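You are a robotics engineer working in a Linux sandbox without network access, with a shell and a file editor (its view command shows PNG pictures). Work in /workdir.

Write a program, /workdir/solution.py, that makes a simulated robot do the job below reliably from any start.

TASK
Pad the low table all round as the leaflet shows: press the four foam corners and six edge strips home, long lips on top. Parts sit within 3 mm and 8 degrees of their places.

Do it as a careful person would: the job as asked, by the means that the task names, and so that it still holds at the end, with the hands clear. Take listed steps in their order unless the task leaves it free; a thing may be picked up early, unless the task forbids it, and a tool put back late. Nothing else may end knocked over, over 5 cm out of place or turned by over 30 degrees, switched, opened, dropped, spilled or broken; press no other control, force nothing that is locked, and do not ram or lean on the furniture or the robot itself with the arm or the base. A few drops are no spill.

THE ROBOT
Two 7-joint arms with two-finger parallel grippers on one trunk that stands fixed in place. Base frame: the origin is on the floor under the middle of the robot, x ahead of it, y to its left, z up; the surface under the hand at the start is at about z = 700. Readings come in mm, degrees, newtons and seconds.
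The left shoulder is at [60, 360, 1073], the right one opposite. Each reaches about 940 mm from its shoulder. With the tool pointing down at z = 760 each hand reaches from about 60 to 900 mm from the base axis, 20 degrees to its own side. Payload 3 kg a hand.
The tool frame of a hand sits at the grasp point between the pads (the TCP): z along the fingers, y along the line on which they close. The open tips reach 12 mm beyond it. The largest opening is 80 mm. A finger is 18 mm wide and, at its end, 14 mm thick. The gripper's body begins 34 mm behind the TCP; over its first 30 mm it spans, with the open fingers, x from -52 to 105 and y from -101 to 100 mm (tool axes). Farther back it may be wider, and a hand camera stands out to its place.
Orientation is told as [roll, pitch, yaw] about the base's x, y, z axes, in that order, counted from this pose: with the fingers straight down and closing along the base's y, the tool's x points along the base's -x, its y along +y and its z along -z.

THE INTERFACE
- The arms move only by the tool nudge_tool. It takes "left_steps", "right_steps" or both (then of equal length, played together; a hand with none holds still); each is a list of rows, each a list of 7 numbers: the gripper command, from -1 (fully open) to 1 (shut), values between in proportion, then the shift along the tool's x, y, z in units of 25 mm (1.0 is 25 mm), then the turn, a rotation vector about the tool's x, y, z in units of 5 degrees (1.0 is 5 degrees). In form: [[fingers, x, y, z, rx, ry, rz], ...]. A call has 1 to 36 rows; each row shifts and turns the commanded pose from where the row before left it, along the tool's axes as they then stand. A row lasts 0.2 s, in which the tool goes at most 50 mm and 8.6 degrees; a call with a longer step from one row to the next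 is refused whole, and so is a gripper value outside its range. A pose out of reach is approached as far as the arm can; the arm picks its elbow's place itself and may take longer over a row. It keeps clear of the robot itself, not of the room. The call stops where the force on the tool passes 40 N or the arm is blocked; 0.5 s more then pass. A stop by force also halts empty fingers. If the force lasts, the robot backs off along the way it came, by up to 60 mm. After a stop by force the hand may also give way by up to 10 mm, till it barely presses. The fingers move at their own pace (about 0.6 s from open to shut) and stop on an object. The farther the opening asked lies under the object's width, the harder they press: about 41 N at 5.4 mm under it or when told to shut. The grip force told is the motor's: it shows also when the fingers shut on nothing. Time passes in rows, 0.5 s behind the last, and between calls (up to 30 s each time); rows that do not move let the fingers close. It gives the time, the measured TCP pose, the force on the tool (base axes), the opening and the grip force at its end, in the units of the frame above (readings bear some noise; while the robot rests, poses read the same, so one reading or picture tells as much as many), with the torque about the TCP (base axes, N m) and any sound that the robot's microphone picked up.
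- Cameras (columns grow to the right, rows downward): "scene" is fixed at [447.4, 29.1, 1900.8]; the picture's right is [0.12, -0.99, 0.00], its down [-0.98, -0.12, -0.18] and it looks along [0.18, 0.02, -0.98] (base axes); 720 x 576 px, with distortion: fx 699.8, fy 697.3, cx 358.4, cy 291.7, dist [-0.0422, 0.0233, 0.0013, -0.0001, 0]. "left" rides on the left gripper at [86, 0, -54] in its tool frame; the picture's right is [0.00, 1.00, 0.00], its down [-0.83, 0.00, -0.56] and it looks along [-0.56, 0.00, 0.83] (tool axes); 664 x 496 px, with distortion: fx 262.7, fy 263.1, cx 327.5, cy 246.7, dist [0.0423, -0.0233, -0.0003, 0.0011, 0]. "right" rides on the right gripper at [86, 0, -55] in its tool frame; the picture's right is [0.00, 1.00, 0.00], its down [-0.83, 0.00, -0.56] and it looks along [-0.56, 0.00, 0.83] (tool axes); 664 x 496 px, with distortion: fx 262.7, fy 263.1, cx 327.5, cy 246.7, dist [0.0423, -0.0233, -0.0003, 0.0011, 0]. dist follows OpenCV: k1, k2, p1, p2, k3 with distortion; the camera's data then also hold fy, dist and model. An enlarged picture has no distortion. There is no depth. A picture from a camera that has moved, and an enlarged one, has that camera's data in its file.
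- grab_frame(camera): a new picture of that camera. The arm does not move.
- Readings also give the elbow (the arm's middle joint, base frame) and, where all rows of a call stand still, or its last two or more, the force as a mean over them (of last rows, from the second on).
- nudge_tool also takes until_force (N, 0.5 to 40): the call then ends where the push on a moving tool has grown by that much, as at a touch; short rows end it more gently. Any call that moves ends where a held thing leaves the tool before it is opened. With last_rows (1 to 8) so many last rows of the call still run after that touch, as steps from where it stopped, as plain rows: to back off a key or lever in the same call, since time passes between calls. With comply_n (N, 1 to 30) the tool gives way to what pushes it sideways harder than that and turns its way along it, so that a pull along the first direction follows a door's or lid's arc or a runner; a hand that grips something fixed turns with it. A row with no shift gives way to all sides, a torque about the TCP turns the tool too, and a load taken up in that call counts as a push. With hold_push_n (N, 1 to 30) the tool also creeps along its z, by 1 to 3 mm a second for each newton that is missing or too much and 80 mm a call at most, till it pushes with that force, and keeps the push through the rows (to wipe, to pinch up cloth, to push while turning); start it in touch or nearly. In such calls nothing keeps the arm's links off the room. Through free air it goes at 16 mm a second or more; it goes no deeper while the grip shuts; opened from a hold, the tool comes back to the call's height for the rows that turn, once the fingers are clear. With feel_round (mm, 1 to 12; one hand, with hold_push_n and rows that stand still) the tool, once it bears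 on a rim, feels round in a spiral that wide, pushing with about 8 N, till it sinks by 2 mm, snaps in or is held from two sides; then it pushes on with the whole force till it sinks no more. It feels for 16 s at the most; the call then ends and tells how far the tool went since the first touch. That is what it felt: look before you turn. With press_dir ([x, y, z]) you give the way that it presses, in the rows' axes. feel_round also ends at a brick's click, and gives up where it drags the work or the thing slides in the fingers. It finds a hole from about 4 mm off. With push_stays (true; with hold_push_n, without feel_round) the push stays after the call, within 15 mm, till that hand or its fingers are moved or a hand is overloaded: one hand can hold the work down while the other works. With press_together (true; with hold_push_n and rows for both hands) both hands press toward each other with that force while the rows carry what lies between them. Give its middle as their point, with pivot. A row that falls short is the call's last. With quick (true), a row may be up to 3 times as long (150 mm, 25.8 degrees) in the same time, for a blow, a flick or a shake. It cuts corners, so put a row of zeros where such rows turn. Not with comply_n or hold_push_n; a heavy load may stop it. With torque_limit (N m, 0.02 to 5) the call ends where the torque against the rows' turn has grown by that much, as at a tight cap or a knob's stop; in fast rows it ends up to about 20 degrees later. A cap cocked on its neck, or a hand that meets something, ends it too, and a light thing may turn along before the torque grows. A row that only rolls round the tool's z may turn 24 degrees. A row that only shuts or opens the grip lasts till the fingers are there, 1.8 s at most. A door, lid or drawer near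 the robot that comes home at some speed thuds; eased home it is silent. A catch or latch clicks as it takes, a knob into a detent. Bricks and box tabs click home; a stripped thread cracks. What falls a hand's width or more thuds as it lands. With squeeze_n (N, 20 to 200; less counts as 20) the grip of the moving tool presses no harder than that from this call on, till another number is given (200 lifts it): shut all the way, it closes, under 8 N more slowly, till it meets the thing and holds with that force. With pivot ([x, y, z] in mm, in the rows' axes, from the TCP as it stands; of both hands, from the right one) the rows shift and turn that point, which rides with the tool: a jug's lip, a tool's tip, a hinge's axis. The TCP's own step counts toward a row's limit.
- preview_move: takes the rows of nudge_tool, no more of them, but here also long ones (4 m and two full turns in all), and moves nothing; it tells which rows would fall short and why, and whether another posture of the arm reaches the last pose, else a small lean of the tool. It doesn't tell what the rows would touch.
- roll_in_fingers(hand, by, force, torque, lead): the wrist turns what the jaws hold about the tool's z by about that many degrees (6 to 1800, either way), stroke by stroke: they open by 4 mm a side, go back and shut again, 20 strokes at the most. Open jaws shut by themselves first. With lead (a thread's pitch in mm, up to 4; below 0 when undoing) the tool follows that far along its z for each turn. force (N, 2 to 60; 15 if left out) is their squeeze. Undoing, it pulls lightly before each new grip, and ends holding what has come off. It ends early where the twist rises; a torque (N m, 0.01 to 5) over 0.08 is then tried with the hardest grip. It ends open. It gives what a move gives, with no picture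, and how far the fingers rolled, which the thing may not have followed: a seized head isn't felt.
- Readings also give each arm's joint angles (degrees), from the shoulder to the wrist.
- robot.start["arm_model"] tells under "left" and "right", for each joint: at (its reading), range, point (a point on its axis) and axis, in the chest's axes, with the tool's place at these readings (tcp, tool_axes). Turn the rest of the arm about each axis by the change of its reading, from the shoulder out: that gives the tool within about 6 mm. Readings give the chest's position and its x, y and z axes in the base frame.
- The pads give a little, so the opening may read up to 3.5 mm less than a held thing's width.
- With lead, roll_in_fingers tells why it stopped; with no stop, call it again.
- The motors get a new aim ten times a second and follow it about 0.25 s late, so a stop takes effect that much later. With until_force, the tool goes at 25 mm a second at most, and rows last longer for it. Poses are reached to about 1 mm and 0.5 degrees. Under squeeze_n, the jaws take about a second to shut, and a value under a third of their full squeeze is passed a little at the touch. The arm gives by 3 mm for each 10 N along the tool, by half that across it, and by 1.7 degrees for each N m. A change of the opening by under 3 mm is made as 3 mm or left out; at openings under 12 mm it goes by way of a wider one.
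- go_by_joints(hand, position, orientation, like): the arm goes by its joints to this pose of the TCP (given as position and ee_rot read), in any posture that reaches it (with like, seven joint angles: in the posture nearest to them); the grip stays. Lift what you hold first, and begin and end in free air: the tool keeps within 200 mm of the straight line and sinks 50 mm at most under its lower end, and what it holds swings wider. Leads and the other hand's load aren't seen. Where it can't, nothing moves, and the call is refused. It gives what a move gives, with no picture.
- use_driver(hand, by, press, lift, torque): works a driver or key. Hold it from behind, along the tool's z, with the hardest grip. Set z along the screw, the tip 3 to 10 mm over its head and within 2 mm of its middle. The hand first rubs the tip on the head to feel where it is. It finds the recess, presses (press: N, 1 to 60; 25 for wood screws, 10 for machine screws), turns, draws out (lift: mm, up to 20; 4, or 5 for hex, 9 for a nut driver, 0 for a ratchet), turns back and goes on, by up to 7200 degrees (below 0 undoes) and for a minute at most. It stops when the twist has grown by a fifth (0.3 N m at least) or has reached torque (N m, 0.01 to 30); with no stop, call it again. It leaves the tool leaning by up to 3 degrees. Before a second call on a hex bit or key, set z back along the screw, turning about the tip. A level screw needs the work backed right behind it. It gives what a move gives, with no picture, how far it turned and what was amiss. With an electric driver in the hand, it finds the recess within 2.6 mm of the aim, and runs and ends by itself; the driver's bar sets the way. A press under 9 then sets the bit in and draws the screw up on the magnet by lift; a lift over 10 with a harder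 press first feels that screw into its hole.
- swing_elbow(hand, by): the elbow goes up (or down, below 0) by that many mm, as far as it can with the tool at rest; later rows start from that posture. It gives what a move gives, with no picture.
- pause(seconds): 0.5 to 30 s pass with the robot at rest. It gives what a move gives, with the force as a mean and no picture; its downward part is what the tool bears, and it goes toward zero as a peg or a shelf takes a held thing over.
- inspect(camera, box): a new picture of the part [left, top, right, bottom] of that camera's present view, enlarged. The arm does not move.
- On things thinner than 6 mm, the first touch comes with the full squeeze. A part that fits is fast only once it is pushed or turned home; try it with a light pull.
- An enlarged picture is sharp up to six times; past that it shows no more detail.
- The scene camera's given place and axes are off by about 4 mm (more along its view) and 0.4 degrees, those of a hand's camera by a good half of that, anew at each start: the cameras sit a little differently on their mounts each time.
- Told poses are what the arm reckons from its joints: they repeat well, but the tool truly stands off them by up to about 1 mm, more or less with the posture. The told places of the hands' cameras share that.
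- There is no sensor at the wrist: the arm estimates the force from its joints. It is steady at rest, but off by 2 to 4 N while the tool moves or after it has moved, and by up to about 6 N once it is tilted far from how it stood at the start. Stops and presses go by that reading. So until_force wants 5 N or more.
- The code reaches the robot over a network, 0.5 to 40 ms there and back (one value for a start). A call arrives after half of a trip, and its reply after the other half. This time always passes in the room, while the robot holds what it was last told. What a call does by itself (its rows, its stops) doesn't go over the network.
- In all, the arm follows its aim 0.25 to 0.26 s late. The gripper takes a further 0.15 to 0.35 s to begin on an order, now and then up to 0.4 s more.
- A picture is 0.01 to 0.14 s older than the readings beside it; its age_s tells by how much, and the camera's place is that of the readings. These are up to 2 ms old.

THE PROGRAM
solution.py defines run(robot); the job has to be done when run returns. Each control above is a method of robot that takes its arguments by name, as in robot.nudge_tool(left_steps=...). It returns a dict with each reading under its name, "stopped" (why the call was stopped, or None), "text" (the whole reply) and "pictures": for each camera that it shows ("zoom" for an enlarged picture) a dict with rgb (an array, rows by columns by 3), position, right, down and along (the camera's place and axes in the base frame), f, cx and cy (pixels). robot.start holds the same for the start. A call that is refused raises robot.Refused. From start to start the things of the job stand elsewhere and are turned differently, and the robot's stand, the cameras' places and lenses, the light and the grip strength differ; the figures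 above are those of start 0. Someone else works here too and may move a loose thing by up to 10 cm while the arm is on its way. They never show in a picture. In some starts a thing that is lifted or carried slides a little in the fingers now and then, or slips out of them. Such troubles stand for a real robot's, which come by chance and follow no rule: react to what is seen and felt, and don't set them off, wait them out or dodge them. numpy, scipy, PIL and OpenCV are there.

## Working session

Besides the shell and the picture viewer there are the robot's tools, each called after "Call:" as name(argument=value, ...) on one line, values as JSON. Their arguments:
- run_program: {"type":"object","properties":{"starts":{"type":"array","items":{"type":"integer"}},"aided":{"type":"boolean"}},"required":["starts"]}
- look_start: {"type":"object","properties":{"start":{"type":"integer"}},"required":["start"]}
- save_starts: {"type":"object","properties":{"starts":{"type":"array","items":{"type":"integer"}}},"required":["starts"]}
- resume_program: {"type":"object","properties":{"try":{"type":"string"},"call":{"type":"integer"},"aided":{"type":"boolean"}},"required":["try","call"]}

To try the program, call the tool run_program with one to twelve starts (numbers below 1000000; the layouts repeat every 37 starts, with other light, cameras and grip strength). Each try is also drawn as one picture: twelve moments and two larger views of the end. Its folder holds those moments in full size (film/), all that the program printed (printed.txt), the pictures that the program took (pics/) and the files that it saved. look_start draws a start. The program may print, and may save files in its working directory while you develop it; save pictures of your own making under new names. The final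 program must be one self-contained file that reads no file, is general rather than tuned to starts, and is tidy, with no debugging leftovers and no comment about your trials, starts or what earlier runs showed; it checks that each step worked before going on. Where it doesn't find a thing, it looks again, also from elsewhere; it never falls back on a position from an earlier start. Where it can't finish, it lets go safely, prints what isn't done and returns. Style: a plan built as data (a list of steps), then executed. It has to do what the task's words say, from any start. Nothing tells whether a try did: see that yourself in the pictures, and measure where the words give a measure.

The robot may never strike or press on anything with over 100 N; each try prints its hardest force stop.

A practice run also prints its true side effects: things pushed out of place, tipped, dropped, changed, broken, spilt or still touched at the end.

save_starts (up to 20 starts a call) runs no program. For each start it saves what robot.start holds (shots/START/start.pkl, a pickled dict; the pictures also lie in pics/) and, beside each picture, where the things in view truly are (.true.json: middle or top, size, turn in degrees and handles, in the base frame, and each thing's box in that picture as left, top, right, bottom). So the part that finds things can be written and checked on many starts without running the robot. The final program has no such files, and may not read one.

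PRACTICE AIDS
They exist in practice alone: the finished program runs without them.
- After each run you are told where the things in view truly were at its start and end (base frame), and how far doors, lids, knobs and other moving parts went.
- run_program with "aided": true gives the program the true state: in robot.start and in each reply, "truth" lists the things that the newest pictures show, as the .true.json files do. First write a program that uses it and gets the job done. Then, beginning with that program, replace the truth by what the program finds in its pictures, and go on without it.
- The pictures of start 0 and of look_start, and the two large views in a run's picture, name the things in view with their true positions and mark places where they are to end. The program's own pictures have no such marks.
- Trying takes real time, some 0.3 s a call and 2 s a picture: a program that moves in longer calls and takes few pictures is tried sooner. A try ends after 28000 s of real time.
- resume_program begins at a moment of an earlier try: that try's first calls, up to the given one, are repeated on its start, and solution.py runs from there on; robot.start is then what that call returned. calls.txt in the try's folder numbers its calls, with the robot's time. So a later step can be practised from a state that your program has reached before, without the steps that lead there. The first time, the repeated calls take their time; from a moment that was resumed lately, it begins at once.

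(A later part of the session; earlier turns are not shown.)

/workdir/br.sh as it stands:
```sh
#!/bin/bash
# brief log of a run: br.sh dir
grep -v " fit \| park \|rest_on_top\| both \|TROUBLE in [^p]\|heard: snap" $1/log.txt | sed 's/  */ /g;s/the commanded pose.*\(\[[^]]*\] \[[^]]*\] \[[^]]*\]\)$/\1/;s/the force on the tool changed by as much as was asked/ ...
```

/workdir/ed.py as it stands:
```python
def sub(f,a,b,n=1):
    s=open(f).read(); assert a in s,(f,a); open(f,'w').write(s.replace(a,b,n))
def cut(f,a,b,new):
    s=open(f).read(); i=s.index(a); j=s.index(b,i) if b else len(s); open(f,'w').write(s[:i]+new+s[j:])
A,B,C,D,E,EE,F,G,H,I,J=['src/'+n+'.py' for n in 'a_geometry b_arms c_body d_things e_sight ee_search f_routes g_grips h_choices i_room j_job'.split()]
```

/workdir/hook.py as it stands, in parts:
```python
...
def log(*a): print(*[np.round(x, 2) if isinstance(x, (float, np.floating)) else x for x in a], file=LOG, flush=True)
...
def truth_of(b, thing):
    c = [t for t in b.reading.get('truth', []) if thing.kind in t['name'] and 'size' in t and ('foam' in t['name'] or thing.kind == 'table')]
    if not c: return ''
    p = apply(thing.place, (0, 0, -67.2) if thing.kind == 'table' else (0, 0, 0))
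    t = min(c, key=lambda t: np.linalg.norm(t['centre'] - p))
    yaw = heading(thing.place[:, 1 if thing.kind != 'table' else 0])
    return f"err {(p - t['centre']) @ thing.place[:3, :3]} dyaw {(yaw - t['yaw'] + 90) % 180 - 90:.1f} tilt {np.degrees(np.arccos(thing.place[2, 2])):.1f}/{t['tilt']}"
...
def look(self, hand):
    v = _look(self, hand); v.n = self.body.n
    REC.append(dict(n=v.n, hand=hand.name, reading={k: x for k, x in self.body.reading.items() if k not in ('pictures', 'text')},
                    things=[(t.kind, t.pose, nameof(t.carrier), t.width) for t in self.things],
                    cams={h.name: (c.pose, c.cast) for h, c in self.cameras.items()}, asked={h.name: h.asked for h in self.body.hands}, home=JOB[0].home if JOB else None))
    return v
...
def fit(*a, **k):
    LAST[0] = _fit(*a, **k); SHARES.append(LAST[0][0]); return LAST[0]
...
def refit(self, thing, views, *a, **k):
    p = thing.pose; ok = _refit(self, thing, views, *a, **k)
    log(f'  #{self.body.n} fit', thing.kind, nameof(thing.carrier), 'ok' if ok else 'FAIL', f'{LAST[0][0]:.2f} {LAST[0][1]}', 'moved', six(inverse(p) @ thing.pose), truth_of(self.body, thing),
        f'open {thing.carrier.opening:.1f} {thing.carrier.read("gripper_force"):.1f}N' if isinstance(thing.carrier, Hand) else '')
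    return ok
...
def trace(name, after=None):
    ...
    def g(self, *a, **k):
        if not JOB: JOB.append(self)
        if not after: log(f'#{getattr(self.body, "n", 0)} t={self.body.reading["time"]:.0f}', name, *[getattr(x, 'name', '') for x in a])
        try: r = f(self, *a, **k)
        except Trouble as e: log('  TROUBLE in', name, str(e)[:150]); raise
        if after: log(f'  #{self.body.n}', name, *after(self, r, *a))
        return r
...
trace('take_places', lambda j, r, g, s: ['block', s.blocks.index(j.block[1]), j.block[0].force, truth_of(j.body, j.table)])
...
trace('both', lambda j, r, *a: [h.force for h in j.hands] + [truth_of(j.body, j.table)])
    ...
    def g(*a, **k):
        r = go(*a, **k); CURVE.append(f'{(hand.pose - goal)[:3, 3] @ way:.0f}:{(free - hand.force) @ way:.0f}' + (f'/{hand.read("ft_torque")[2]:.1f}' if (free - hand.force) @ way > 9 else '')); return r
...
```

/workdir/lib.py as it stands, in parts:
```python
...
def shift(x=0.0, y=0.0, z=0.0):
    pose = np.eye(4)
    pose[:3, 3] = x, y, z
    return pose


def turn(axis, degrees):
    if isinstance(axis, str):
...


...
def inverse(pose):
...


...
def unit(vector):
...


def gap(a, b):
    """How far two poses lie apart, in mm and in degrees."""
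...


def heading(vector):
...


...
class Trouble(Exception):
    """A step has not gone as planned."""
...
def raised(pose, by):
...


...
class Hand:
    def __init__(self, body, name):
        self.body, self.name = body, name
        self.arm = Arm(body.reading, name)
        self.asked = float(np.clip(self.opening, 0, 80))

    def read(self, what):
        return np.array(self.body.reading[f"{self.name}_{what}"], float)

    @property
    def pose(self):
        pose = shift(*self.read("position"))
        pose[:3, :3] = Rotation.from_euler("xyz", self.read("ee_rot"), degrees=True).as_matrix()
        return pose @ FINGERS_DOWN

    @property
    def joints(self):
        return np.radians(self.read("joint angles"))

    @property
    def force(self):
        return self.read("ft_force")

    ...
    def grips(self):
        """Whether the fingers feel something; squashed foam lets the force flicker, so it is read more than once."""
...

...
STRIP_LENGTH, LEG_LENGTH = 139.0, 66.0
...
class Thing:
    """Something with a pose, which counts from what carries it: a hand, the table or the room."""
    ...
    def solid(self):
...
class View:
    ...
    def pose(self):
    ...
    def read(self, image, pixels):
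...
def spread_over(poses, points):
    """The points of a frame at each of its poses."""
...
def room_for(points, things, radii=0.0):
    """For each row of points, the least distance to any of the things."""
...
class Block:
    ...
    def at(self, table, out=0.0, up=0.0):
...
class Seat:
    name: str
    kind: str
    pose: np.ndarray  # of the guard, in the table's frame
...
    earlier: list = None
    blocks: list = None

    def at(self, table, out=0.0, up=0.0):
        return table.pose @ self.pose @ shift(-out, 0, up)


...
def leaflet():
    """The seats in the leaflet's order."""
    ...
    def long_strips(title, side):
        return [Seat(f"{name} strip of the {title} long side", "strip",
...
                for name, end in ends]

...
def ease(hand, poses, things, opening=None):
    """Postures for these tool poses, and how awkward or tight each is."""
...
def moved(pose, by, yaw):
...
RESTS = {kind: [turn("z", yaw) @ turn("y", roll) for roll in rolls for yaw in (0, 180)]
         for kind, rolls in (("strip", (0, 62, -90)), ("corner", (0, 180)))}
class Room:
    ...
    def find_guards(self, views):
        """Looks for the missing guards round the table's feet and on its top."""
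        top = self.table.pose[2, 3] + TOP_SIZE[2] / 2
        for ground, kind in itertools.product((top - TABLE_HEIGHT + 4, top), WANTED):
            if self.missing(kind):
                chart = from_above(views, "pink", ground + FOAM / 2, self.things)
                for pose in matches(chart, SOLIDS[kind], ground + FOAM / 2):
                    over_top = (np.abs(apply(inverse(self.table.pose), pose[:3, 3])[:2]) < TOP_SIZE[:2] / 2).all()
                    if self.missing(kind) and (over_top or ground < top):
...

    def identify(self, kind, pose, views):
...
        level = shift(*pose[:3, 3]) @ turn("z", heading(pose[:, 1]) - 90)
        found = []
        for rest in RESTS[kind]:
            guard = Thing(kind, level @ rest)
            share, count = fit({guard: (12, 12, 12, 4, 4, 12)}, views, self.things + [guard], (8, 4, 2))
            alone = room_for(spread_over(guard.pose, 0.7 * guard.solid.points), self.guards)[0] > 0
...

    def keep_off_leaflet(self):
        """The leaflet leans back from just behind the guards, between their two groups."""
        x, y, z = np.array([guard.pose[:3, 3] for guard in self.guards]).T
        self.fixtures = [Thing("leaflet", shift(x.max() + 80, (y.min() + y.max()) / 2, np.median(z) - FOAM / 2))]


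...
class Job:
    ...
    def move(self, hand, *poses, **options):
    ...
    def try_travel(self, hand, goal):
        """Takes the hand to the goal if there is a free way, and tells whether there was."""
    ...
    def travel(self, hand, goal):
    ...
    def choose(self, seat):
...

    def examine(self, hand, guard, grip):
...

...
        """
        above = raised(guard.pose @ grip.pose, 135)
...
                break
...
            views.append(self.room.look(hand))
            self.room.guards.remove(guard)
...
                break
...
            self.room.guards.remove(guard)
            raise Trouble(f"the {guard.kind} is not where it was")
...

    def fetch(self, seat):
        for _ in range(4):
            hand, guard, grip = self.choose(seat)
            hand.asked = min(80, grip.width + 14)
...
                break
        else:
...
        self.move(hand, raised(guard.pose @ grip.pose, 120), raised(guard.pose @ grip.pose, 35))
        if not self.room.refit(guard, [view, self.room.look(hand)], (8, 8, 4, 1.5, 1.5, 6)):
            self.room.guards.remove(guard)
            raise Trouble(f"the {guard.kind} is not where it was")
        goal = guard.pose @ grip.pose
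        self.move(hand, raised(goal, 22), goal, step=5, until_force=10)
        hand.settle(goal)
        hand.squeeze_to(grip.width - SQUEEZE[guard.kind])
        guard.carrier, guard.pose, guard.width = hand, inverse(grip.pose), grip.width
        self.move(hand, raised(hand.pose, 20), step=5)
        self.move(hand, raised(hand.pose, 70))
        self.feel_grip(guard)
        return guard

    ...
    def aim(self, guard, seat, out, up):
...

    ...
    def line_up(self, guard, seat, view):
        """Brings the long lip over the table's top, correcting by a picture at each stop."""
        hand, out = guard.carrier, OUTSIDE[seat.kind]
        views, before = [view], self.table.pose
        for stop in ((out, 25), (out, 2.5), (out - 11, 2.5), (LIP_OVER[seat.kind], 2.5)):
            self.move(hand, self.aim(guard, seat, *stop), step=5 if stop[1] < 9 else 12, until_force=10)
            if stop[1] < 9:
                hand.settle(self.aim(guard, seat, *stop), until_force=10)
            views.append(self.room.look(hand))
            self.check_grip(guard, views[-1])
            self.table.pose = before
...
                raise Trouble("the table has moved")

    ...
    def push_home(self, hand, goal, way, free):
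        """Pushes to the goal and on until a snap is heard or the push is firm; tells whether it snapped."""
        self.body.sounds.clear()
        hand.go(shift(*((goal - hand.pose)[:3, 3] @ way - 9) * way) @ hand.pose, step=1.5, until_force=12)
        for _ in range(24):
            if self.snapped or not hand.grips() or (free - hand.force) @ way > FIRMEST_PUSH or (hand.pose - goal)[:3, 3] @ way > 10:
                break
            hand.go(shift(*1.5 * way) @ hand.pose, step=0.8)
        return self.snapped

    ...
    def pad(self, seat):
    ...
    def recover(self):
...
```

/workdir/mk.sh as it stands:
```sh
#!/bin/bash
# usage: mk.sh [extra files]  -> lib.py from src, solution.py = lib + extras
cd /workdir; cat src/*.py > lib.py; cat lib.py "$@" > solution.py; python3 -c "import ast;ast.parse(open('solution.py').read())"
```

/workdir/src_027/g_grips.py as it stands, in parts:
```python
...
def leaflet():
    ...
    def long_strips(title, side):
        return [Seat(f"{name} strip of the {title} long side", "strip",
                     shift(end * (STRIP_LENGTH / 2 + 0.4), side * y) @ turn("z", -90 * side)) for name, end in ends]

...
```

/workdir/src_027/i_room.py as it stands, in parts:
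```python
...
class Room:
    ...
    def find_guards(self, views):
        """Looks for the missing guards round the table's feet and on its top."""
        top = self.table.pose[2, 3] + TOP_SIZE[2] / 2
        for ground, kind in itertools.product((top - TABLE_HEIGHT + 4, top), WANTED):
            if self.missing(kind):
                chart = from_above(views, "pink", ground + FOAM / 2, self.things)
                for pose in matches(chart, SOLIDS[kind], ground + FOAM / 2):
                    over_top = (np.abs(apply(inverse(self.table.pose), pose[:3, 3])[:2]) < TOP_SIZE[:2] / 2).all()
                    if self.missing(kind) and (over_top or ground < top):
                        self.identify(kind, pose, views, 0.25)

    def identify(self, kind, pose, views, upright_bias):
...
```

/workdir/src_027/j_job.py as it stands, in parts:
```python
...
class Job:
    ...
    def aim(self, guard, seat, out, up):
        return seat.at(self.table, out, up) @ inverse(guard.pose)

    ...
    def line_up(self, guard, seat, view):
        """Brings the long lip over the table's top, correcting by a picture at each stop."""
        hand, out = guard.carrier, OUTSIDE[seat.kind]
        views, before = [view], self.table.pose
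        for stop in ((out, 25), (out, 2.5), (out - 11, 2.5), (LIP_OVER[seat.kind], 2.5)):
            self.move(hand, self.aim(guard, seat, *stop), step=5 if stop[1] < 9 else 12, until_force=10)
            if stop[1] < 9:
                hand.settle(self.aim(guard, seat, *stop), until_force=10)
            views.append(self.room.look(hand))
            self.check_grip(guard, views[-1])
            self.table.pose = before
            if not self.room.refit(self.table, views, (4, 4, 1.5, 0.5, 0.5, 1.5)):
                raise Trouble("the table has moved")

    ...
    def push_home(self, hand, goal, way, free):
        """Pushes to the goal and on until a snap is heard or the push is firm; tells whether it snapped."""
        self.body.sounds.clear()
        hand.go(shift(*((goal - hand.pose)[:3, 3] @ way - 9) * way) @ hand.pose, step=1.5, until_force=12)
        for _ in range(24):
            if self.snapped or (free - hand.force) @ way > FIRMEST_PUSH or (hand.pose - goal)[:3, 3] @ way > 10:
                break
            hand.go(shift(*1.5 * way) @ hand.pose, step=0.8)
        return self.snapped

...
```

```bash
cd /workdir; cat > e2.py <<'EOF'
from ed import *
# identify: tells how plain the choice was
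cut(I,'    def identify(','    def keep_off_leaflet','''    def identify(self, kind, pose, views):
        """Tries each way of lying at this place; returns the guards that fit and how well, the best first."""
        level = shift(*pose[:3, 3]) @ turn("z", heading(pose[:, 1]) - 90)
        found = []
        for rest in RESTS[kind]:
            guard = Thing(kind, level @ rest)
            share, count = fit({guard: (12, 12, 12, 4, 4, 12)}, views, self.things + [guard], (8, 4, 2))
            alone = room_for(spread_over(guard.pose, 0.7 * guard.solid.points), self.guards)[0] > 0
            if share > 0.62 and count >= 25 and alone:
                found.append((share, guard))
        return sorted(found, key=lambda each: -each[0])

''')
sub(I,'''                        self.identify(kind, pose, views, 0.25)
''','''                        found = self.identify(kind, pose, views)
                        self.guards += [guard for _, guard in sorted(found, key=lambda each: -each[0] - 0.25 * each[1].upright)[:1]]
''')
sub(D,'''    @property
    def place(self):''','''    @property
    def upright(self):
        return self.place[2, 2] > 0.9

    @property
    def place(self):''')
cut(J,'    def examine(','        self.move(hand, raised(guard.pose @ grip.pose, 120)','''    def examine(self, hand, guard, grip):
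        """Looks at the guard, at a strip from beyond its ends, until it is plain how it lies.

        Returns the newest picture, and whether the guard lies as was thought.
        """
        above = raised(guard.pose @ grip.pose, 135)
        views, found = [], []
        for end in (above, moved(above, (0, 0, 0), 180)):
            poses = [shift(*beyond * unit(end[:3, 0] * (1, 1, 0))) @ end for beyond in (70, 35, 0)[2 * (guard.kind == "corner"):]]
            poses = [pose for pose, cost in zip(poses, ease(hand, poses, self.room.things)[1]) if cost < 0.7]
            if views and not (poses and self.try_travel(hand, poses[0])):
                break
            if not views:
                self.travel(hand, (poses + [above])[0])
            views.append(self.room.look(hand))
            self.room.guards.remove(guard)
            found = self.room.identify(guard.kind, guard.pose, views)
            self.room.guards.append(guard)
            if len(found) < 2 or found[0][0] > found[1][0] + 0.06:
                break
        if not found:
            self.room.guards.remove(guard)
            raise Trouble(f"the {guard.kind} is not where it was")
        before = guard.pose
        guard.pose = max(found, key=lambda each: each[0] + 0.03 * (gap(each[1].pose, before)[1] < 25))[1].pose
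        return views[-1], gap(guard.pose, before)[1] < 25

    def fetch(self, seat):
        for _ in range(4):
            hand, guard, grip = self.choose(seat)
            hand.asked = min(80, grip.width + 14)
            view, as_thought = self.examine(hand, guard, grip)
            if as_thought:
                break
        else:
            raise Trouble(f"it is not plain how the {guard.kind} lies")
        if gap(hand.pose, guard.pose @ grip.pose)[1] > 45:
            self.travel(hand, raised(guard.pose @ grip.pose, 120))
''')
sub(J,'''            if not self.room.refit(self.table, views, (4, 4, 1.5, 0.5, 0.5, 1.5)):''','''            if not self.room.refit(self.table, views, (4, 4, 1.5, 0.5, 0.5, 1.5), focus=seat.at(self.table)[:3, 3]):''')
sub(J,'''        return seat.at(self.table, out, up) @ inverse(guard.pose)''','''        return seat.at(self.table, out, up) @ shift(y=seat.leeway) @ inverse(guard.pose)''')
sub(G,'''    pose: np.ndarray  # of the guard, in the table's frame
''','''    pose: np.ndarray  # of the guard, in the table's frame
    leeway: float = 0.0  # how far along the edge the guard is set off its place, away from a single neighbour
''')
sub(G,'''shift(end * (STRIP_LENGTH / 2 + 0.4), side * y) @ turn("z", -90 * side)) for name, end in ends]''','''shift(end * (STRIP_LENGTH / 2 + 0.4), side * y) @ turn("z", -90 * side), -1.5 * side * (end > 0))
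                for name, end in ends]''')
sub(J,'''            if self.snapped or (free''','''            if self.snapped or not hand.grips() or (free''')
EOF
python3 e2.py; python3 - <<'EOF'
import re
s=open('/workdir/hook.py').read()
s=s.replace("trace('examine', lambda j, r, *a: [truth_of(j.body, r[0]), *SHARES[-len(RESTS[r[0].kind]):]])","trace('examine', lambda j, r, h, g, grip: [r[1], truth_of(j.body, g), *SHARES[-len(RESTS[g.kind]):]])")
open('/workdir/hook.py','w').write(s)
EOF
./mk.sh hook.py; python3 - <<'EOF'
from lib import *
for s in leaflet(): print(s.name, s.pose[:2,3].round(1), (s.pose@shift(y=s.leeway))[:2,3].round(1))
EOF
cat > x4.py <<'EOF'
def test(job):
    for k,lee in ((2,5.5),(3,0)):
        seat=job.seats[k]; seat.leeway=np.sign(seat.leeway)*lee
        for a in range(2):
            try:
                if a: job.recover(); seat.leeway*=.6
                job.pad(seat); break
            except Trouble as e: log('T',e)
EOF
grep -n "pad\|fit table" runs/027_start22/log.txt | sed -n 8,22p | cut -c1-120
```

```text
one corner of the first long side [ 180.  -109.8] [ 180.  -109.8]
the other corner of the first long side [-180.  -109.8] [-180.  -109.8]
one strip of the first long side [  69.9 -119.2] [  68.4 -119.2]
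the other strip of the first long side [ -69.9 -119.2] [ -69.9 -119.2]
one corner of the second long side [180.  109.8] [180.  109.8]
the other corner of the second long side [-180.   109.8] [-180.   109.8]
the strip of one short side [189.5   0. ] [189.5   0. ]
the strip of the other short side [-189.5    0. ] [-189.5    0. ]
one strip of the second long side [ 69.9 119.2] [ 68.4 119.2]
the other strip of the second long side [-69.9 119.2] [-69.9 119.2]
25:  #68 fit table None ok 0.92 177 moved [-0.4  0.7 -2.5  0.2 -0.5 -0.3] err [ 0.2 -0.5  2.5] dyaw -0.1 tilt 2.6/3 
26:#68 t=89 pad the other corner of the first long side
30:  TROUBLE in pad the corner is not where it was
33:  #76 fit table None ok 0.91 322 moved [-0.3  1.2 -1.8 -0.1 -0.5 -0.1] err [0.5 0.6 0.7] dyaw -0.2 tilt 3.1/3 
34:#76 t=105 pad the other corner of the first long side
39:  #94 fit table None ok 0.90 252 moved [-0.   0.7  1.2 -0.  -0.4  0. ] err [0.9 1.2 1.8] dyaw -0.2 tilt 3.4/3 
42:  #100 fit table None ok 0.91 174 moved [ 0.2  0.   0.1  0.3  0.1 -0.2] err [0.9 1.6 2. ] dyaw -0.4 tilt 3.4/3 
44:  #106 fit table None ok 0.85 222 moved [ 0.4  0.   0.4  0.3  0.1 -0.2] err [1.1 1.6 2.2] dyaw -0.4 tilt 3.3/3 
46:  #112 fit table None ok 0.85 281 moved [ 0.2 -0.1  0.2  0.2  0.1 -0.2] err [1.  1.4 2.1] dyaw -0.4 tilt 3.4/3 
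48:  #118 fit table None ok 0.87 346 moved [ 0.3 -0.9  0.3  0.3  0.1 -0.4] err [1.  0.7 2.1] dyaw -0.6 tilt 3.4/3 
53:  #146 fit table None ok 0.97 195 moved [ 1.3  1.9 -1.1 -0.1 -0.1  0.3] err [ 0.6 -0.2  1.1] dyaw -0.3 tilt 3.5/3 
54:#146 t=187 pad one strip of the first long side
61:  TROUBLE in pad stopped in row 1 (right hand): the held thing left the tool; the commanded pose is now the measured 
63:#158 t=212 pad one strip of the first long side
66:  TROUBLE in pad stopped in row 8 (right hand): the held thing left the tool; the commanded pose is now the measured 
```

Call:
run_program(starts=[22,10,4,6], aided=true)

```text
start 22: the program ran to its end; ended at 688 s after 561 calls; force stops 0; side effects: none; picture: runs/029_start22/film.png
truly, at the start (base frame, mm): low table middle [547.0, 56.0, 780.0], turned 18.0 degrees; foam corner piece middle [568.0, 305.0, 732.0], turned 41.0 degrees; foam corner piece middle [567.0, -256.0, 732.0], turned 44.0 degrees; foam corner piece middle [567.0, -354.0, 732.0], turned 47.0 degrees; foam corner piece middle [566.0, 399.0, 732.0], turned 50.0 degrees; foam edge strip middle [661.0, 365.0, 732.0], turned -88.0 degrees; foam edge strip middle [661.0, -305.0, 732.0], turned -93.0 degrees; foam edge strip middle [733.0, 365.0, 732.0], turned -91.0 degrees; foam edge strip middle [733.0, -305.0, 732.0], turned -88.0 degrees; foam edge strip middle [805.0, 365.0, 732.0], turned -93.0 degrees; foam edge strip middle [805.0, -305.0, 732.0], turned -91.0 degrees
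truly, at the end (base frame, mm): low table middle [544.0, 57.0, 780.0], turned 19.0 degrees; foam corner piece middle [674.0, 218.0, 857.0], turned 154.0 degrees; foam corner piece middle [747.0, 11.0, 857.0], turned 64.0 degrees; foam corner piece middle [407.0, -107.0, 837.0], turned -26.0 degrees; foam corner piece middle [335.0, 100.0, 837.0], turned -116.0 degrees; foam edge strip middle [720.0, 118.0, 858.0], turned 109.0 degrees; foam edge strip middle [362.0, -7.0, 837.0], turned -71.0 degrees; foam edge strip middle [568.0, 192.0, 851.0], turned -161.0 degrees; foam edge strip middle [514.0, -80.0, 843.0], turned 19.0 degrees; foam edge strip middle [805.0, 365.0, 732.0], turned -93.0 degrees; foam edge strip middle [647.0, -34.0, 851.0], turned 19.0 degrees; dark work board middle [785.0, 30.0, 707.0], turned -90.0 degrees; guard leaflet middle [979.0, 30.0, 848.0], turned -90.0 degrees
press on one corner of the second long side: stopped in row 2 (right hand): the held thing left the tool; the commanded pose is now the measured one
press on the other strip of the second long side: no strip can be brought there
press on the other strip of the second long side: no strip can be brought there
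press on the other strip of the second long side: no strip can be brought there
press on the other strip of the second long side: no strip can be brought there
press on the other strip of the second long side: no strip can be brought there
Not done: press on the other strip of the second long side; put the table back; take the hands away

start 10: the program ran to its end; ended at 188 s after 117 calls; force stops 0; side effects: none; picture: runs/029_start10/film.png
truly, at the start (base frame, mm): low table middle [650.0, 153.0, 780.0], turned -8.0 degrees; foam corner piece middle [668.0, 455.0, 732.0], turned 41.0 degrees; foam corner piece middle [667.0, -106.0, 732.0], turned 44.0 degrees; foam corner piece middle [667.0, -204.0, 732.0], turned 47.0 degrees; foam corner piece middle [666.0, 549.0, 732.0], turned 50.0 degrees; foam edge strip middle [761.0, 515.0, 732.0], turned -88.0 degrees; foam edge strip middle [761.0, -155.0, 732.0], turned -93.0 degrees; foam edge strip middle [833.0, 515.0, 732.0], turned -91.0 degrees; foam edge strip middle [833.0, -155.0, 732.0], turned -88.0 degrees; foam edge strip middle [905.0, 514.0, 732.0], turned -93.0 degrees; foam edge strip middle [905.0, -155.0, 732.0], turned -91.0 degrees
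truly, at the end (base frame, mm): low table middle [555.0, 156.0, 780.0], turned -8.0 degrees; foam corner piece middle [668.0, 455.0, 732.0], turned 41.0 degrees; foam corner piece middle [346.0, 0.0, 717.0], turned 20.0 degrees; foam corner piece middle [714.0, 23.0, 857.0], turned 37.0 degrees; foam corner piece middle [666.0, 549.0, 732.0], turned 50.0 degrees; foam edge strip middle [761.0, 515.0, 732.0], turned -88.0 degrees; foam edge strip middle [761.0, -155.0, 732.0], turned -93.0 degrees; foam edge strip middle [833.0, 515.0, 732.0], turned -91.0 degrees; foam edge strip middle [833.0, -155.0, 732.0], turned -88.0 degrees; foam edge strip middle [905.0, 514.0, 732.0], turned -93.0 degrees; foam edge strip middle [905.0, -155.0, 732.0], turned -91.0 degrees; sponge middle [622.0, -335.0, 716.0]; spare corner guard middle [659.0, -439.0, 719.0], turned -134.0 degrees
truly, parts that move: spray bottle trigger turns from 0 (shut) to 20 (open) degrees: -0 at the start, -0 to -0 on the way, -0 at the end
press on the other corner of the first long side: stopped in row 2 (right hand): the held thing left the tool; the commanded pose is now the measured one
press on the other corner of the first long side: no corner can be brought there
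press on the other corner of the first long side: no corner can be brought there
press on the other corner of the first long side: no corner can be brought there
press on the other corner of the first long side: no corner can be brought there
Not done: press on the other corner of the first long side; press on one strip of the first long side; press on the other strip of the first long side; press on one corner of the second long side; press on the other corner of the second long side; press on the strip of one short side; press on the strip of the other short side; press on one strip of the second long side; press on the other strip of the second long side; put the table back; take the hands away

start 4: the program ran to its end; ended at 249 s after 175 calls; force stops 0; side effects: none; picture: runs/029_start4/film.png
truly, at the start (base frame, mm): low table middle [546.0, 28.0, 780.0], turned 170.0 degrees; foam corner piece middle [568.0, 305.0, 732.0], turned 41.0 degrees; foam corner piece middle [567.0, -256.0, 732.0], turned 44.0 degrees; foam corner piece middle [567.0, -354.0, 732.0], turned 47.0 degrees; foam corner piece middle [566.0, 399.0, 732.0], turned 50.0 degrees; foam edge strip middle [661.0, 365.0, 732.0], turned -88.0 degrees; foam edge strip middle [661.0, -305.0, 732.0], turned -93.0 degrees; foam edge strip middle [733.0, 365.0, 732.0], turned -91.0 degrees; foam edge strip middle [733.0, -305.0, 732.0], turned -88.0 degrees; foam edge strip middle [805.0, 365.0, 732.0], turned -93.0 degrees; foam edge strip middle [805.0, -305.0, 732.0], turned -91.0 degrees; sponge middle [522.0, -485.0, 716.0]
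truly, at the end (base frame, mm): low table middle [514.0, -125.0, 780.0], turned -172.0 degrees; foam corner piece middle [568.0, 305.0, 732.0], turned 41.0 degrees; foam corner piece middle [704.0, -208.0, 857.0], turned 54.0 degrees; foam corner piece middle [303.0, -412.0, 717.0], turned -44.0 degrees; foam corner piece middle [566.0, 399.0, 732.0], turned 50.0 degrees; foam edge strip middle [661.0, 365.0, 732.0], turned -88.0 degrees; foam edge strip middle [660.0, -311.0, 732.0], turned -92.0 degrees; foam edge strip middle [733.0, 365.0, 732.0], turned -91.0 degrees; foam edge strip middle [733.0, -305.0, 732.0], turned -88.0 degrees; foam edge strip middle [805.0, 365.0, 732.0], turned -93.0 degrees; foam edge strip middle [805.0, -305.0, 732.0], turned -91.0 degrees; sponge middle [522.0, -485.0, 716.0]; spare corner guard middle [559.0, -589.0, 719.0], turned -134.0 degrees; guard tray middle [605.0, -645.0, 717.0], turned -90.0 degrees; spray bottle middle [790.0, -695.0, 835.0], turned 80.0 degrees; spare corner guard middle [652.0, -703.0, 719.0], turned 44.0 degrees
truly, parts that move: spray bottle trigger turns from 0 (shut) to 20 (open) degrees: -0 at the start, -0 to -0 on the way, -0 at the end
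press on the other corner of the first long side: the corner has not snapped on
press on the other corner of the first long side: stopped in row 15 (right hand): the held thing left the tool; the commanded pose is now the measured one
press on the other corner of the first long side: no corner can be brought there
press on the other corner of the first long side: no corner can be brought there
press on the other corner of the first long side: no corner can be brought there
Not done: press on the other corner of the first long side; press on one strip of the first long side; press on the other strip of the first long side; press on one corner of the second long side; press on the other corner of the second long side; press on the strip of one short side; press on the strip of the other short side; press on one strip of the second long side; press on the other strip of the second long side; put the table back; take the hands away

start 6: the program ran to its end; ended at 785 s after 621 calls; force stops 0; side effects: none; picture: runs/029_start6/film.png
truly, at the start (base frame, mm): low table middle [560.0, -14.0, 780.0], turned 4.0 degrees; foam corner piece middle [568.0, 255.0, 732.0], turned 41.0 degrees; foam corner piece middle [567.0, -306.0, 732.0], turned 44.0 degrees; foam corner piece middle [567.0, -404.0, 732.0], turned 47.0 degrees; foam corner piece middle [566.0, 349.0, 732.0], turned 50.0 degrees; foam edge strip middle [661.0, 315.0, 732.0], turned -88.0 degrees; foam edge strip middle [661.0, -355.0, 732.0], turned -93.0 degrees; foam edge strip middle [733.0, 315.0, 732.0], turned -91.0 degrees; foam edge strip middle [733.0, -355.0, 732.0], turned -88.0 degrees; foam edge strip middle [805.0, 315.0, 732.0], turned -93.0 degrees; foam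 edge strip middle [805.0, -355.0, 732.0], turned -91.0 degrees
truly, at the end (base frame, mm): low table middle [550.0, -13.0, 780.0], turned -19.0 degrees; foam corner piece middle [753.0, 32.0, 857.0], turned 116.0 degrees; foam corner piece middle [341.0, -57.0, 837.0], turned -64.0 degrees; foam corner piece middle [681.0, -175.0, 857.0], turned 26.0 degrees; foam corner piece middle [413.0, 150.0, 837.0], turned -154.0 degrees; foam edge strip middle [368.0, 50.0, 837.0], turned -109.0 degrees; foam edge strip middle [574.0, -148.0, 851.0], turned -19.0 degrees; foam edge strip middle [652.0, 78.0, 851.0], turned 161.0 degrees; foam edge strip middle [441.0, -102.0, 843.0], turned -19.0 degrees; foam edge strip middle [519.0, 124.0, 843.0], turned 161.0 degrees; foam edge strip middle [726.0, -74.0, 858.0], turned 71.0 degrees; sponge middle [522.0, -535.0, 716.0]; spare corner guard middle [559.0, -639.0, 719.0], turned -134.0 degrees; spray bottle trigger middle [783.0, -781.0, 925.0], turned to -0.0 degrees (shut 0.0, open 20.0); guard tray middle [605.0, -695.0, 717.0], turned -90.0 degrees; spray bottle middle [790.0, -745.0, 835.0], turned 80.0 degrees
truly, parts that move: spray bottle trigger turns from 0 (shut) to 20 (open) degrees: -0 at the start, -0 to -0 on the way, -0 at the end
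```

```bash
cd /workdir; for s in 22 6; do echo == $s; W=250 ./br.sh runs/029_start$s | grep -v "examine\|take_places"; done
```

```text
== 22
#0 t=0 survey
 #10 survey [ 0.5 -0.6 -6.7 0.1 -0. -0.4] [-1.9 -1. -0.3 -0.2 0.1 -0.2] 10 [543.5 55.3 848. ] err [0.2 0.2 0.9] dyaw 0.3 tilt 3.2/3
#10 t=21 bring_within_reach
#10 t=21 pad one corner first long side
 #10 choose right [ 568.1 -256.3 733.6] grip 3
 #61 push_home True past -0.4 F -6.16 [ 6. -1.7 1.8] hold [-0.9 -0.2 0.2] curve -11:1 -9:3 -8:3 -8:3 -6:3 -3:0 -1:1 -0:2
#66 t=89 pad the other corner first long side
 #66 choose right [ 567.3 -354.1 732.4] grip 4
 #114 stopped in row 3 (right hand): touch; [] [1.0, 1.3, 1.3] [2.2, -0.3, 0.0]
 #131 push_home True past 1.22 F -7.45 [-4.1 -6.5 5. ] hold [ 3.3 1.7 -0.2] curve -23:-0 -21:3 -20:3 -19:4 -17:4 -16:1 -14:8 -12:1 -11:1 -10:6 -9:2 -8:5 -7:6 -4:10/-0.2 -3:4 -1:3 -0:7 1:8
#136 t=172 pad one strip first long side
 #138 by joints [-13.2 -5.2 -2.4 123.2 -0.1 62. -80.7] 178.9
 #138 choose right [ 805.9 -304.7 732.1] grip 3
 #192 push_home True past 0.36 F -8.01 [ 2.8 -7.5 5.5] hold [ 1.5 -0.5 1.5] curve -11:3 -10:3 -8:3 -6:3 -5:2 -3:2 -2:3 -1:3 -1:5 0:6
#197 t=247 pad the other strip first long side
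 #197 choose right [ 733.4 -304.8 732.3] grip 3
 #252 push_home True past 1.18 F -6.75 [ 3. -6.1 4.5] hold [0.4 0.8 0.4] curve -10:3 -8:2 -7:3 -5:3 -4:3 -3:3 -1:3 -0:6 0:6 1:6
#257 t=314 pad one corner second long side
 #257 choose left [568.8 305.4 732.7] grip 4
 #314 push_home True past 3.92 F -10.46 [4.1 9.5 3.4] hold [-3.7 -7.8 1.1] curve -11:3 -10:3 -9:5 -9:5 -8:7 -7:8 -7:9 -6:11/-0.2 -5:11/-0.0 -2:9/0.1 -0:9/0.1 1:9/0.3 3:10/0.2 4:9/-0.1
 #317 stopped in row 2 (right hand): the held thing left the tool; [] [0.9, 0.1, -0.3] [2.2, -0.3, -0.1]
 TROUBLE in pad stopped in row 2 (right hand): the held thing left the tool; the commanded pose is now the measured one
#320 t=382 recover
#320 t=382 pad one corner second long side
#320 t=382 pad the other corner second long side
 #320 choose left [566.1 400.8 733.5] grip 0
 #366 stopped in row 7 (left hand): touch; [] [0.3, 0.2, -0.2] [2.6, 0.1, 0.8]
 #378 push_home True past -0.09 F -5.8 [-5.5 2.3 4.5] hold [ 3.5 -0.1 0.9] curve -16:-1 -15:1 -13:2 -11:1 -10:2 -9:1 -7:1 -6:1 -5:2 -4:2 -2:2 -2:4 -0:5
#383 t=454 pad the strip of one short side
 #383 choose left [660.3 367.3 734.2] grip 2
 #431 push_home True past 0.62 F -4.16 [4. 0.1 6.3] hold [ 1. -1.3 0.3] curve -10:3 -8:2 -7:2 -6:1 -4:2 -3:2 -2:3 -0:4 1:3
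#436 t=534 pad the strip other short side
 #438 by joints [-16.3 -5.3 0.6 123.4 0.1 61.7 -80.7] 540.0
 #438 choose right [ 660.4 -305.3 733. ] grip 10
 #475 stopped in row 7 (right hand): touch; [] [0.4, -0.9, 0.4] [0.6, -1.7, 2.1]
 #496 push_home True past 9.38 F -23.93 [-22.5 -10.5 13.1] hold [17.5 5.1 -0.9] curve -14:1 -13:3 -12:6 -9:3 -8:3 -6:3 -5:2 -4:6 -3:7 -2:8 -1:9 0:9/-0.1 1:11/-0.2 2:13/-0.2 2:14/-0.2 4:15/-0.1 5:18/-0.1 5:19/-0.1 7:21/-0.1 7:23/-0.2 9:24/-0.0 9:25/-0
#501 t=611 pad one strip second long side
 #502 choose left [732.4 365.7 734.9] grip 3
 #553 push_home True past -0.09 F -3.58 [1.7 4.4 4.9] hold [ 1.6 -0.9 0.5] curve -9:1 -8:1 -7:2 -5:2 -4:2 -3:2 -2:2 -1:4 -0:4
#558 t=678 pad the other strip second long side
 #559 choose left [802.9 365.3 737.5] grip 12
 TROUBLE in pad no strip can be brought there
#561 t=688 recover
#561 t=688 pad the other strip second long side
 TROUBLE in pad no strip can be brought there
#561 t=688 recover
#561 t=688 pad the other strip second long side
 TROUBLE in pad no strip can be brought there
#561 t=688 recover
#561 t=688 pad the other strip second long side
 TROUBLE in pad no strip can be brought there
#561 t=688 recover
#561 t=688 pad the other strip second long side
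 TROUBLE in pad no strip can be brought there
== 6
#0 t=0 survey
 #10 survey [-0.3 2.9 -2.3 -0.1 -0.2 0.1] [-0.4 3.2 0.6 0.2 0.1 -0.3] 10 [556. -13.8 847.7] err [-0.1 0.2 0.6] dyaw -0.3 tilt 3.3/3
#10 t=22 bring_within_reach
#24 t=60 pad one corner first long side
 #24 choose right [ 566.5 -403.3 732.9] grip 7
 #85 push_home True past 5.14 F -8.2 [ 5.6 -6.4 0.3] hold [-7.2 6.7 1.9] curve -11:3 -10:4 -9:6 -8:7 -7:7 -7:8 -7:9/0.1 -6:12/0.2 -6:13/0.1 -5:14/0.1 -4:16/0.1 -3:18/0.2 5:6
#90 t=133 pad the other corner first long side
 #90 choose right [ 567.2 -305.9 733.1] grip 3
 #142 push_home True past 0.23 F -9.86 [-9.1 -4.3 10.4] hold [ 2.7 0.7 -2.6] curve -10:4 -9:4 -7:5 -6:5 -4:5 -2:4 -1:4 -1:7 0:9
#147 t=200 pad one strip first long side
 #147 choose right [ 659.5 -354.8 733.8] grip 2
 #197 push_home True past -0.27 F -7.16 [-0.4 -7.4 5.6] hold [-1.3 0. -1.3] curve -10:3 -8:3 -6:4 -5:4 -4:3 -2:5 -1:6 -1:7 -0:7
#202 t=266 pad the other strip first long side
 #202 choose right [ 732.8 -354.5 730.5] grip 10
 #254 push_home True past 1.41 F -14.58 [-10.5 -11.7 14.8] hold [3. 2. 0.4] curve -10:3 -8:2 -7:2 -6:4 -4:3 -4:6 -3:8 -2:9 -1:9/-0.1 1:9/-0.0 1:12/-0.1
#259 t=339 pad one corner second long side
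 #259 choose left [568.6 255.8 731.4] grip 0
 #310 push_home True past -0.52 F -2.18 [ 2.6 -0.4 0.7] hold [-0.1 -0.9 -1.1] curve -9:2 -8:3 -7:2 -5:2 -3:2 -3:5 -2:5 -1:4
#315 t=401 pad the other corner second long side
 #316 choose left [566.2 350.4 732.3] grip 3
 #360 stopped in row 3 (left hand): touch; [] [-2.2, -1.5, 1.1] [1.5, -0.4, -1.5]
 #379 push_home True past 1.67 F -15.63 [-12.2 11.8 10.2] hold [ 5.8 -6.1 -1.3] curve -21:0 -20:3 -18:4 -18:4 -17:5 -15:5 -14:6 -13:6 -11:5 -10:4 -8:4 -6:4 -5:7 -4:8 -3:10/0.1 -3:11/-0.1 -1:14/-0.0 -0:14/-0.0 1:17/-0.0 2:16/-0.1
#384 t=479 pad the strip of one short side
 #386 by joints [-13.3 -5.2 -2.3 123.3 -0.2 61.8 -80.6] 485.8
 #386 choose right [ 805.3 -354.8 730.8] grip 3
 #441 push_home True past 5.34 F -10.16 [ 9.3 -4.5 -2. ] hold [-8.2 1.5 0. ] curve -9:1 -8:-0 -6:-2 -5:-1 -3:-1 -3:0 -2:3 -0:3 1:4 2:4 3:5 3:6 4:9 5:10/-0.1
#446 t=560 pad the strip other short side
 #446 choose left [660.1 315.7 733.9] grip 11
 #497 push_home True past 1.45 F -3.57 [-4.6 -1.7 4. ] hold [-0.5 -1.2 -0.8] curve -9:3 -7:3 -5:2 -5:2 -3:1 -2:1 -1:6 1:2
#502 t=627 pad one strip second long side
 #502 choose left [732.3 316. 734.9] grip 10
 #556 push_home True past 1.4 F -4.64 [3.2 3.8 0.7] hold [-0.2 -1.6 -0.2] curve -10:4 -9:5 -8:5 -6:5 -5:4 -3:5 -2:7 -1:5 0:6 1:5
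#561 t=707 pad the other strip second long side
 #562 choose left [803. 315.8 737. ] grip 10
 #613 push_home True past 1.14 F -6.16 [-4.4 8.1 3.3] hold [-1.5 -4.4 0.5] curve -13:9/-0.0 -11:9 -10:9/-0.0 -7:6 -5:4 -4:6 -3:5 -1:5 0:6 1:7
#618 t=776 put_table_back
#618 t=776 withdraw
 #620 by joints [-16.3 -5.1 0.6 123.1 0.1 62.1 -80.7] 781.9
```

```bash
cd /workdir; for s in 10 4; do echo == $s; sed -n '/pad the other corner/,$p' runs/029_start$s/log.txt | sed 's/the commanded pose is now the measured one//;s/  */ /g' | cut -c1-330 | head -42; done
```

```text
== 10
#80 t=130 pad the other corner of the first long side
 #80 choose right [ 667.3 -107.7 731.5] grip 8
 #82 examine True err [-0.2 -2.3 1. ] dyaw -0.4 tilt 0.6/90 0.96 0.01 0.05 0.72
 #84 fit corner None ok 0.96 189 moved [-0. 0.1 -0.1 0.2 0.1 0.2] err [-0.2 -2.2 0.9] dyaw -0.2 tilt 0.6/90 
 #96 fit corner right ok 0.78 84 moved [-0.5 1.3 -3.5 6.4 -4.2 -0.5] err [ 0.2 -0.4 -0.5] dyaw 0.3 tilt 8.1/97 open 50.2 7.0N
 #96 fit table None ok 0.66 224 moved [ 1.6 1.4 2.3 -0.6 -1. 0. ] err [2.7 1.6 3.1] dyaw 0.2 tilt 4.1/3 
 #102 take_places block 4 [-0.8 0.4 -0.3] err [2.7 1.6 3.1] dyaw 0.2 tilt 4.1/3
 #103 stopped in row 3 (right hand): the held thing left the tool; [] [-1.1, -0.1, 0.5] [-1.7, 1.6, -0.8]
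 #104 stopped in row 2 (right hand): the held thing left the tool; ['heard: thud'] [-1.2, 1.7, 0.2] [-0.9, 0.9, 0.6]
 TROUBLE in pad stopped in row 2 (right hand): the held thing left the tool; 
#108 t=172 recover
#113 t=177 search
 #117 fit table None ok 0.96 340 moved [-1.4 -0.6 -1.6 0.4 0.8 -0.6] err [0.4 1.5 1.6] dyaw -0.4 tilt 3.3/3 
#117 t=188 pad the other corner of the first long side
 TROUBLE in choose no corner can be brought there
 TROUBLE in pad no corner can be brought there
#117 t=188 recover
#117 t=188 pad the other corner of the first long side
 TROUBLE in choose no corner can be brought there
 TROUBLE in pad no corner can be brought there
#117 t=188 recover
#117 t=188 pad the other corner of the first long side
 TROUBLE in choose no corner can be brought there
 TROUBLE in pad no corner can be brought there
#117 t=188 recover
#117 t=188 pad the other corner of the first long side
 TROUBLE in choose no corner can be brought there
 TROUBLE in pad no corner can be brought there
== 4
#80 t=124 pad the other corner of the first long side
 #80 choose right [ 566.8 -354.3 733.9] grip 4
 #82 examine True err [-0.9 -1.1 -0. ] dyaw -0.2 tilt 1.3/90 1.0 0.0 0.05 0.62
 #84 fit corner None ok 0.77 169 moved [-1.2 0.5 0.5 0. 1. 0.2] err [-2.1 -0.5 0.5] dyaw -0.1 tilt 0.5/90 
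 #103 fit corner right ok 0.83 93 moved [-0.8 -1.6 -3. 4.5 -3.7 0.7] err [-2.2 -0.9 0. ] dyaw 0.5 tilt 6.2/96 open 49.1 6.5N
 #103 fit table None ok 0.84 256 moved [ 0.1 -0.1 -0.8 -0.5 0.8 -0.4] err [ 0.5 -1. -0.7] dyaw -0.4 tilt 2.6/3 
 #108 take_places block 4 [ 0.6 -0.9 0.6] err [ 0.5 -1. -0.7] dyaw -0.4 tilt 2.6/3
 #110 fit corner right ok 0.81 90 moved [-0.2 0.1 -0.2 0.2 0.1 0.1] err [-2.5 -0. -0.1] dyaw 1.0 tilt 2.5/92 open 49.1 6.2N
 #110 fit table None ok 0.91 124 moved [ 0.1 -0.2 0.2 0.3 0.1 0.2] err [ 0.4 -0.8 -0.5] dyaw -0.3 tilt 2.5/3 
 #115 fit corner right ok 0.94 103 moved [ 0. 0.8 0.2 -0.1 -1.2 -0.1] err [-2.2 -1. 0.9] dyaw 0.4 tilt 3.6/93 open 65.1 20.7N
 #115 fit table None ok 0.87 171 moved [0.3 0.1 0.5 0.3 0.2 0.2] err [ 0.6 -0.6 -0.2] dyaw -0.2 tilt 2.4/3 
 #121 fit corner right ok 0.97 107 moved [ 0.2 -0.2 -0.1 -0.1 -0.1 0.5] err [-2.4 -0.4 1.1] dyaw 0.3 tilt 2.4/92 open 65.1 20.5N
 #121 fit table None ok 0.90 222 moved [ 0.4 -0.2 0.5 0.2 0.2 0.2] err [ 0.7 -1. -0.2] dyaw -0.3 tilt 2.4/3 
 #127 fit corner right ok 0.96 107 moved [-0.2 0.1 -0.2 0. -0.1 -0. ] err [-1.9 -0.9 0.7] dyaw 0.6 tilt 2.7/92 open 65.1 19.8N
 #127 fit table None ok 0.90 255 moved [ 0.5 -0.9 0.7 0.3 0.1 -0. ] err [ 0.9 -1.5 0. ] dyaw -0.5 tilt 2.5/3 
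 #130 rest_on_top dz -1.96 [-1.5 0.5 4. ]
 #131 stopped in row 4 (right hand): the force on the tool changed by as much as was asked; the commanded pose now l [] [-0.4, -0.8, 0.6] [0.1, 0.7, 2.1]
 #155 push_home False past 7.09 F -24.27 [-17.4 -18. 8.9] hold [13.8 10.2 -0.9] curve -19:0 -18:4 -17:1 -16:1 -15:0 -12:0 -12:1 -11:6 -10:7 -9:12/0.3 -8:12/0.3 -5:10/0.3 -4:6 -3:8 -2:8 -1:9 1:9/0.2 1:12/0.3 1:17/0.3 3:17/0.1 3:18/0.3 5:19/0.2 6:21/0.2 6:23/0.2 7:25/0.2
 TROUBLE in pad the corner has not snapped on
#156 t=213 recover
#158 t=215 pad the other corner of the first long side
#158 t=215 park right
 #159 stopped in row 15 (right hand): the held thing left the tool; ['heard: thud'] [0.3, -0.5, 0.8] [0.4, 1.7, 0.4]
 TROUBLE in park stopped in row 15 (right hand): the held thing left the tool; 
 TROUBLE in pad stopped in row 15 (right hand): the held thing left the tool; 
#162 t=222 recover
#165 t=225 search
 #169 fit table None FAIL 0.02 6 moved [0. 0. 0. 0. 0. 0.] err [ 63.3 141.3 -2.7] dyaw 4.5 tilt 2.5/3 
 #169 fit table None ok 0.89 262 moved [-8.3 -4.4 5.6 -2.2 -2.9 -2.7] err [-1.6 -2.9 5.7] dyaw 0.5 tilt 3.7/3 
 #173 fit table None ok 0.83 397 moved [ 0.9 0.1 -5.2 2.4 -0.2 0.1] err [-0.6 -0. 0.5] dyaw 0.6 tilt 3.1/3 
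#173 t=244 pad the other corner of the first long side
#173 t=244 park right
 #175 by joints [-15.1 -5.2 -0.6 123.4 -0.1 61.7 -80.6] 249.0
 TROUBLE in choose no corner can be brought there
 TROUBLE in pad no corner can be brought there
#175 t=249 recover
#175 t=249 pad the other corner of the first long side
 TROUBLE in choose no corner can be brought there
 TROUBLE in pad no corner can be brought there
#175 t=249 recover
#175 t=249 pad the other corner of the first long side
 TROUBLE in choose no corner can be brought there
```

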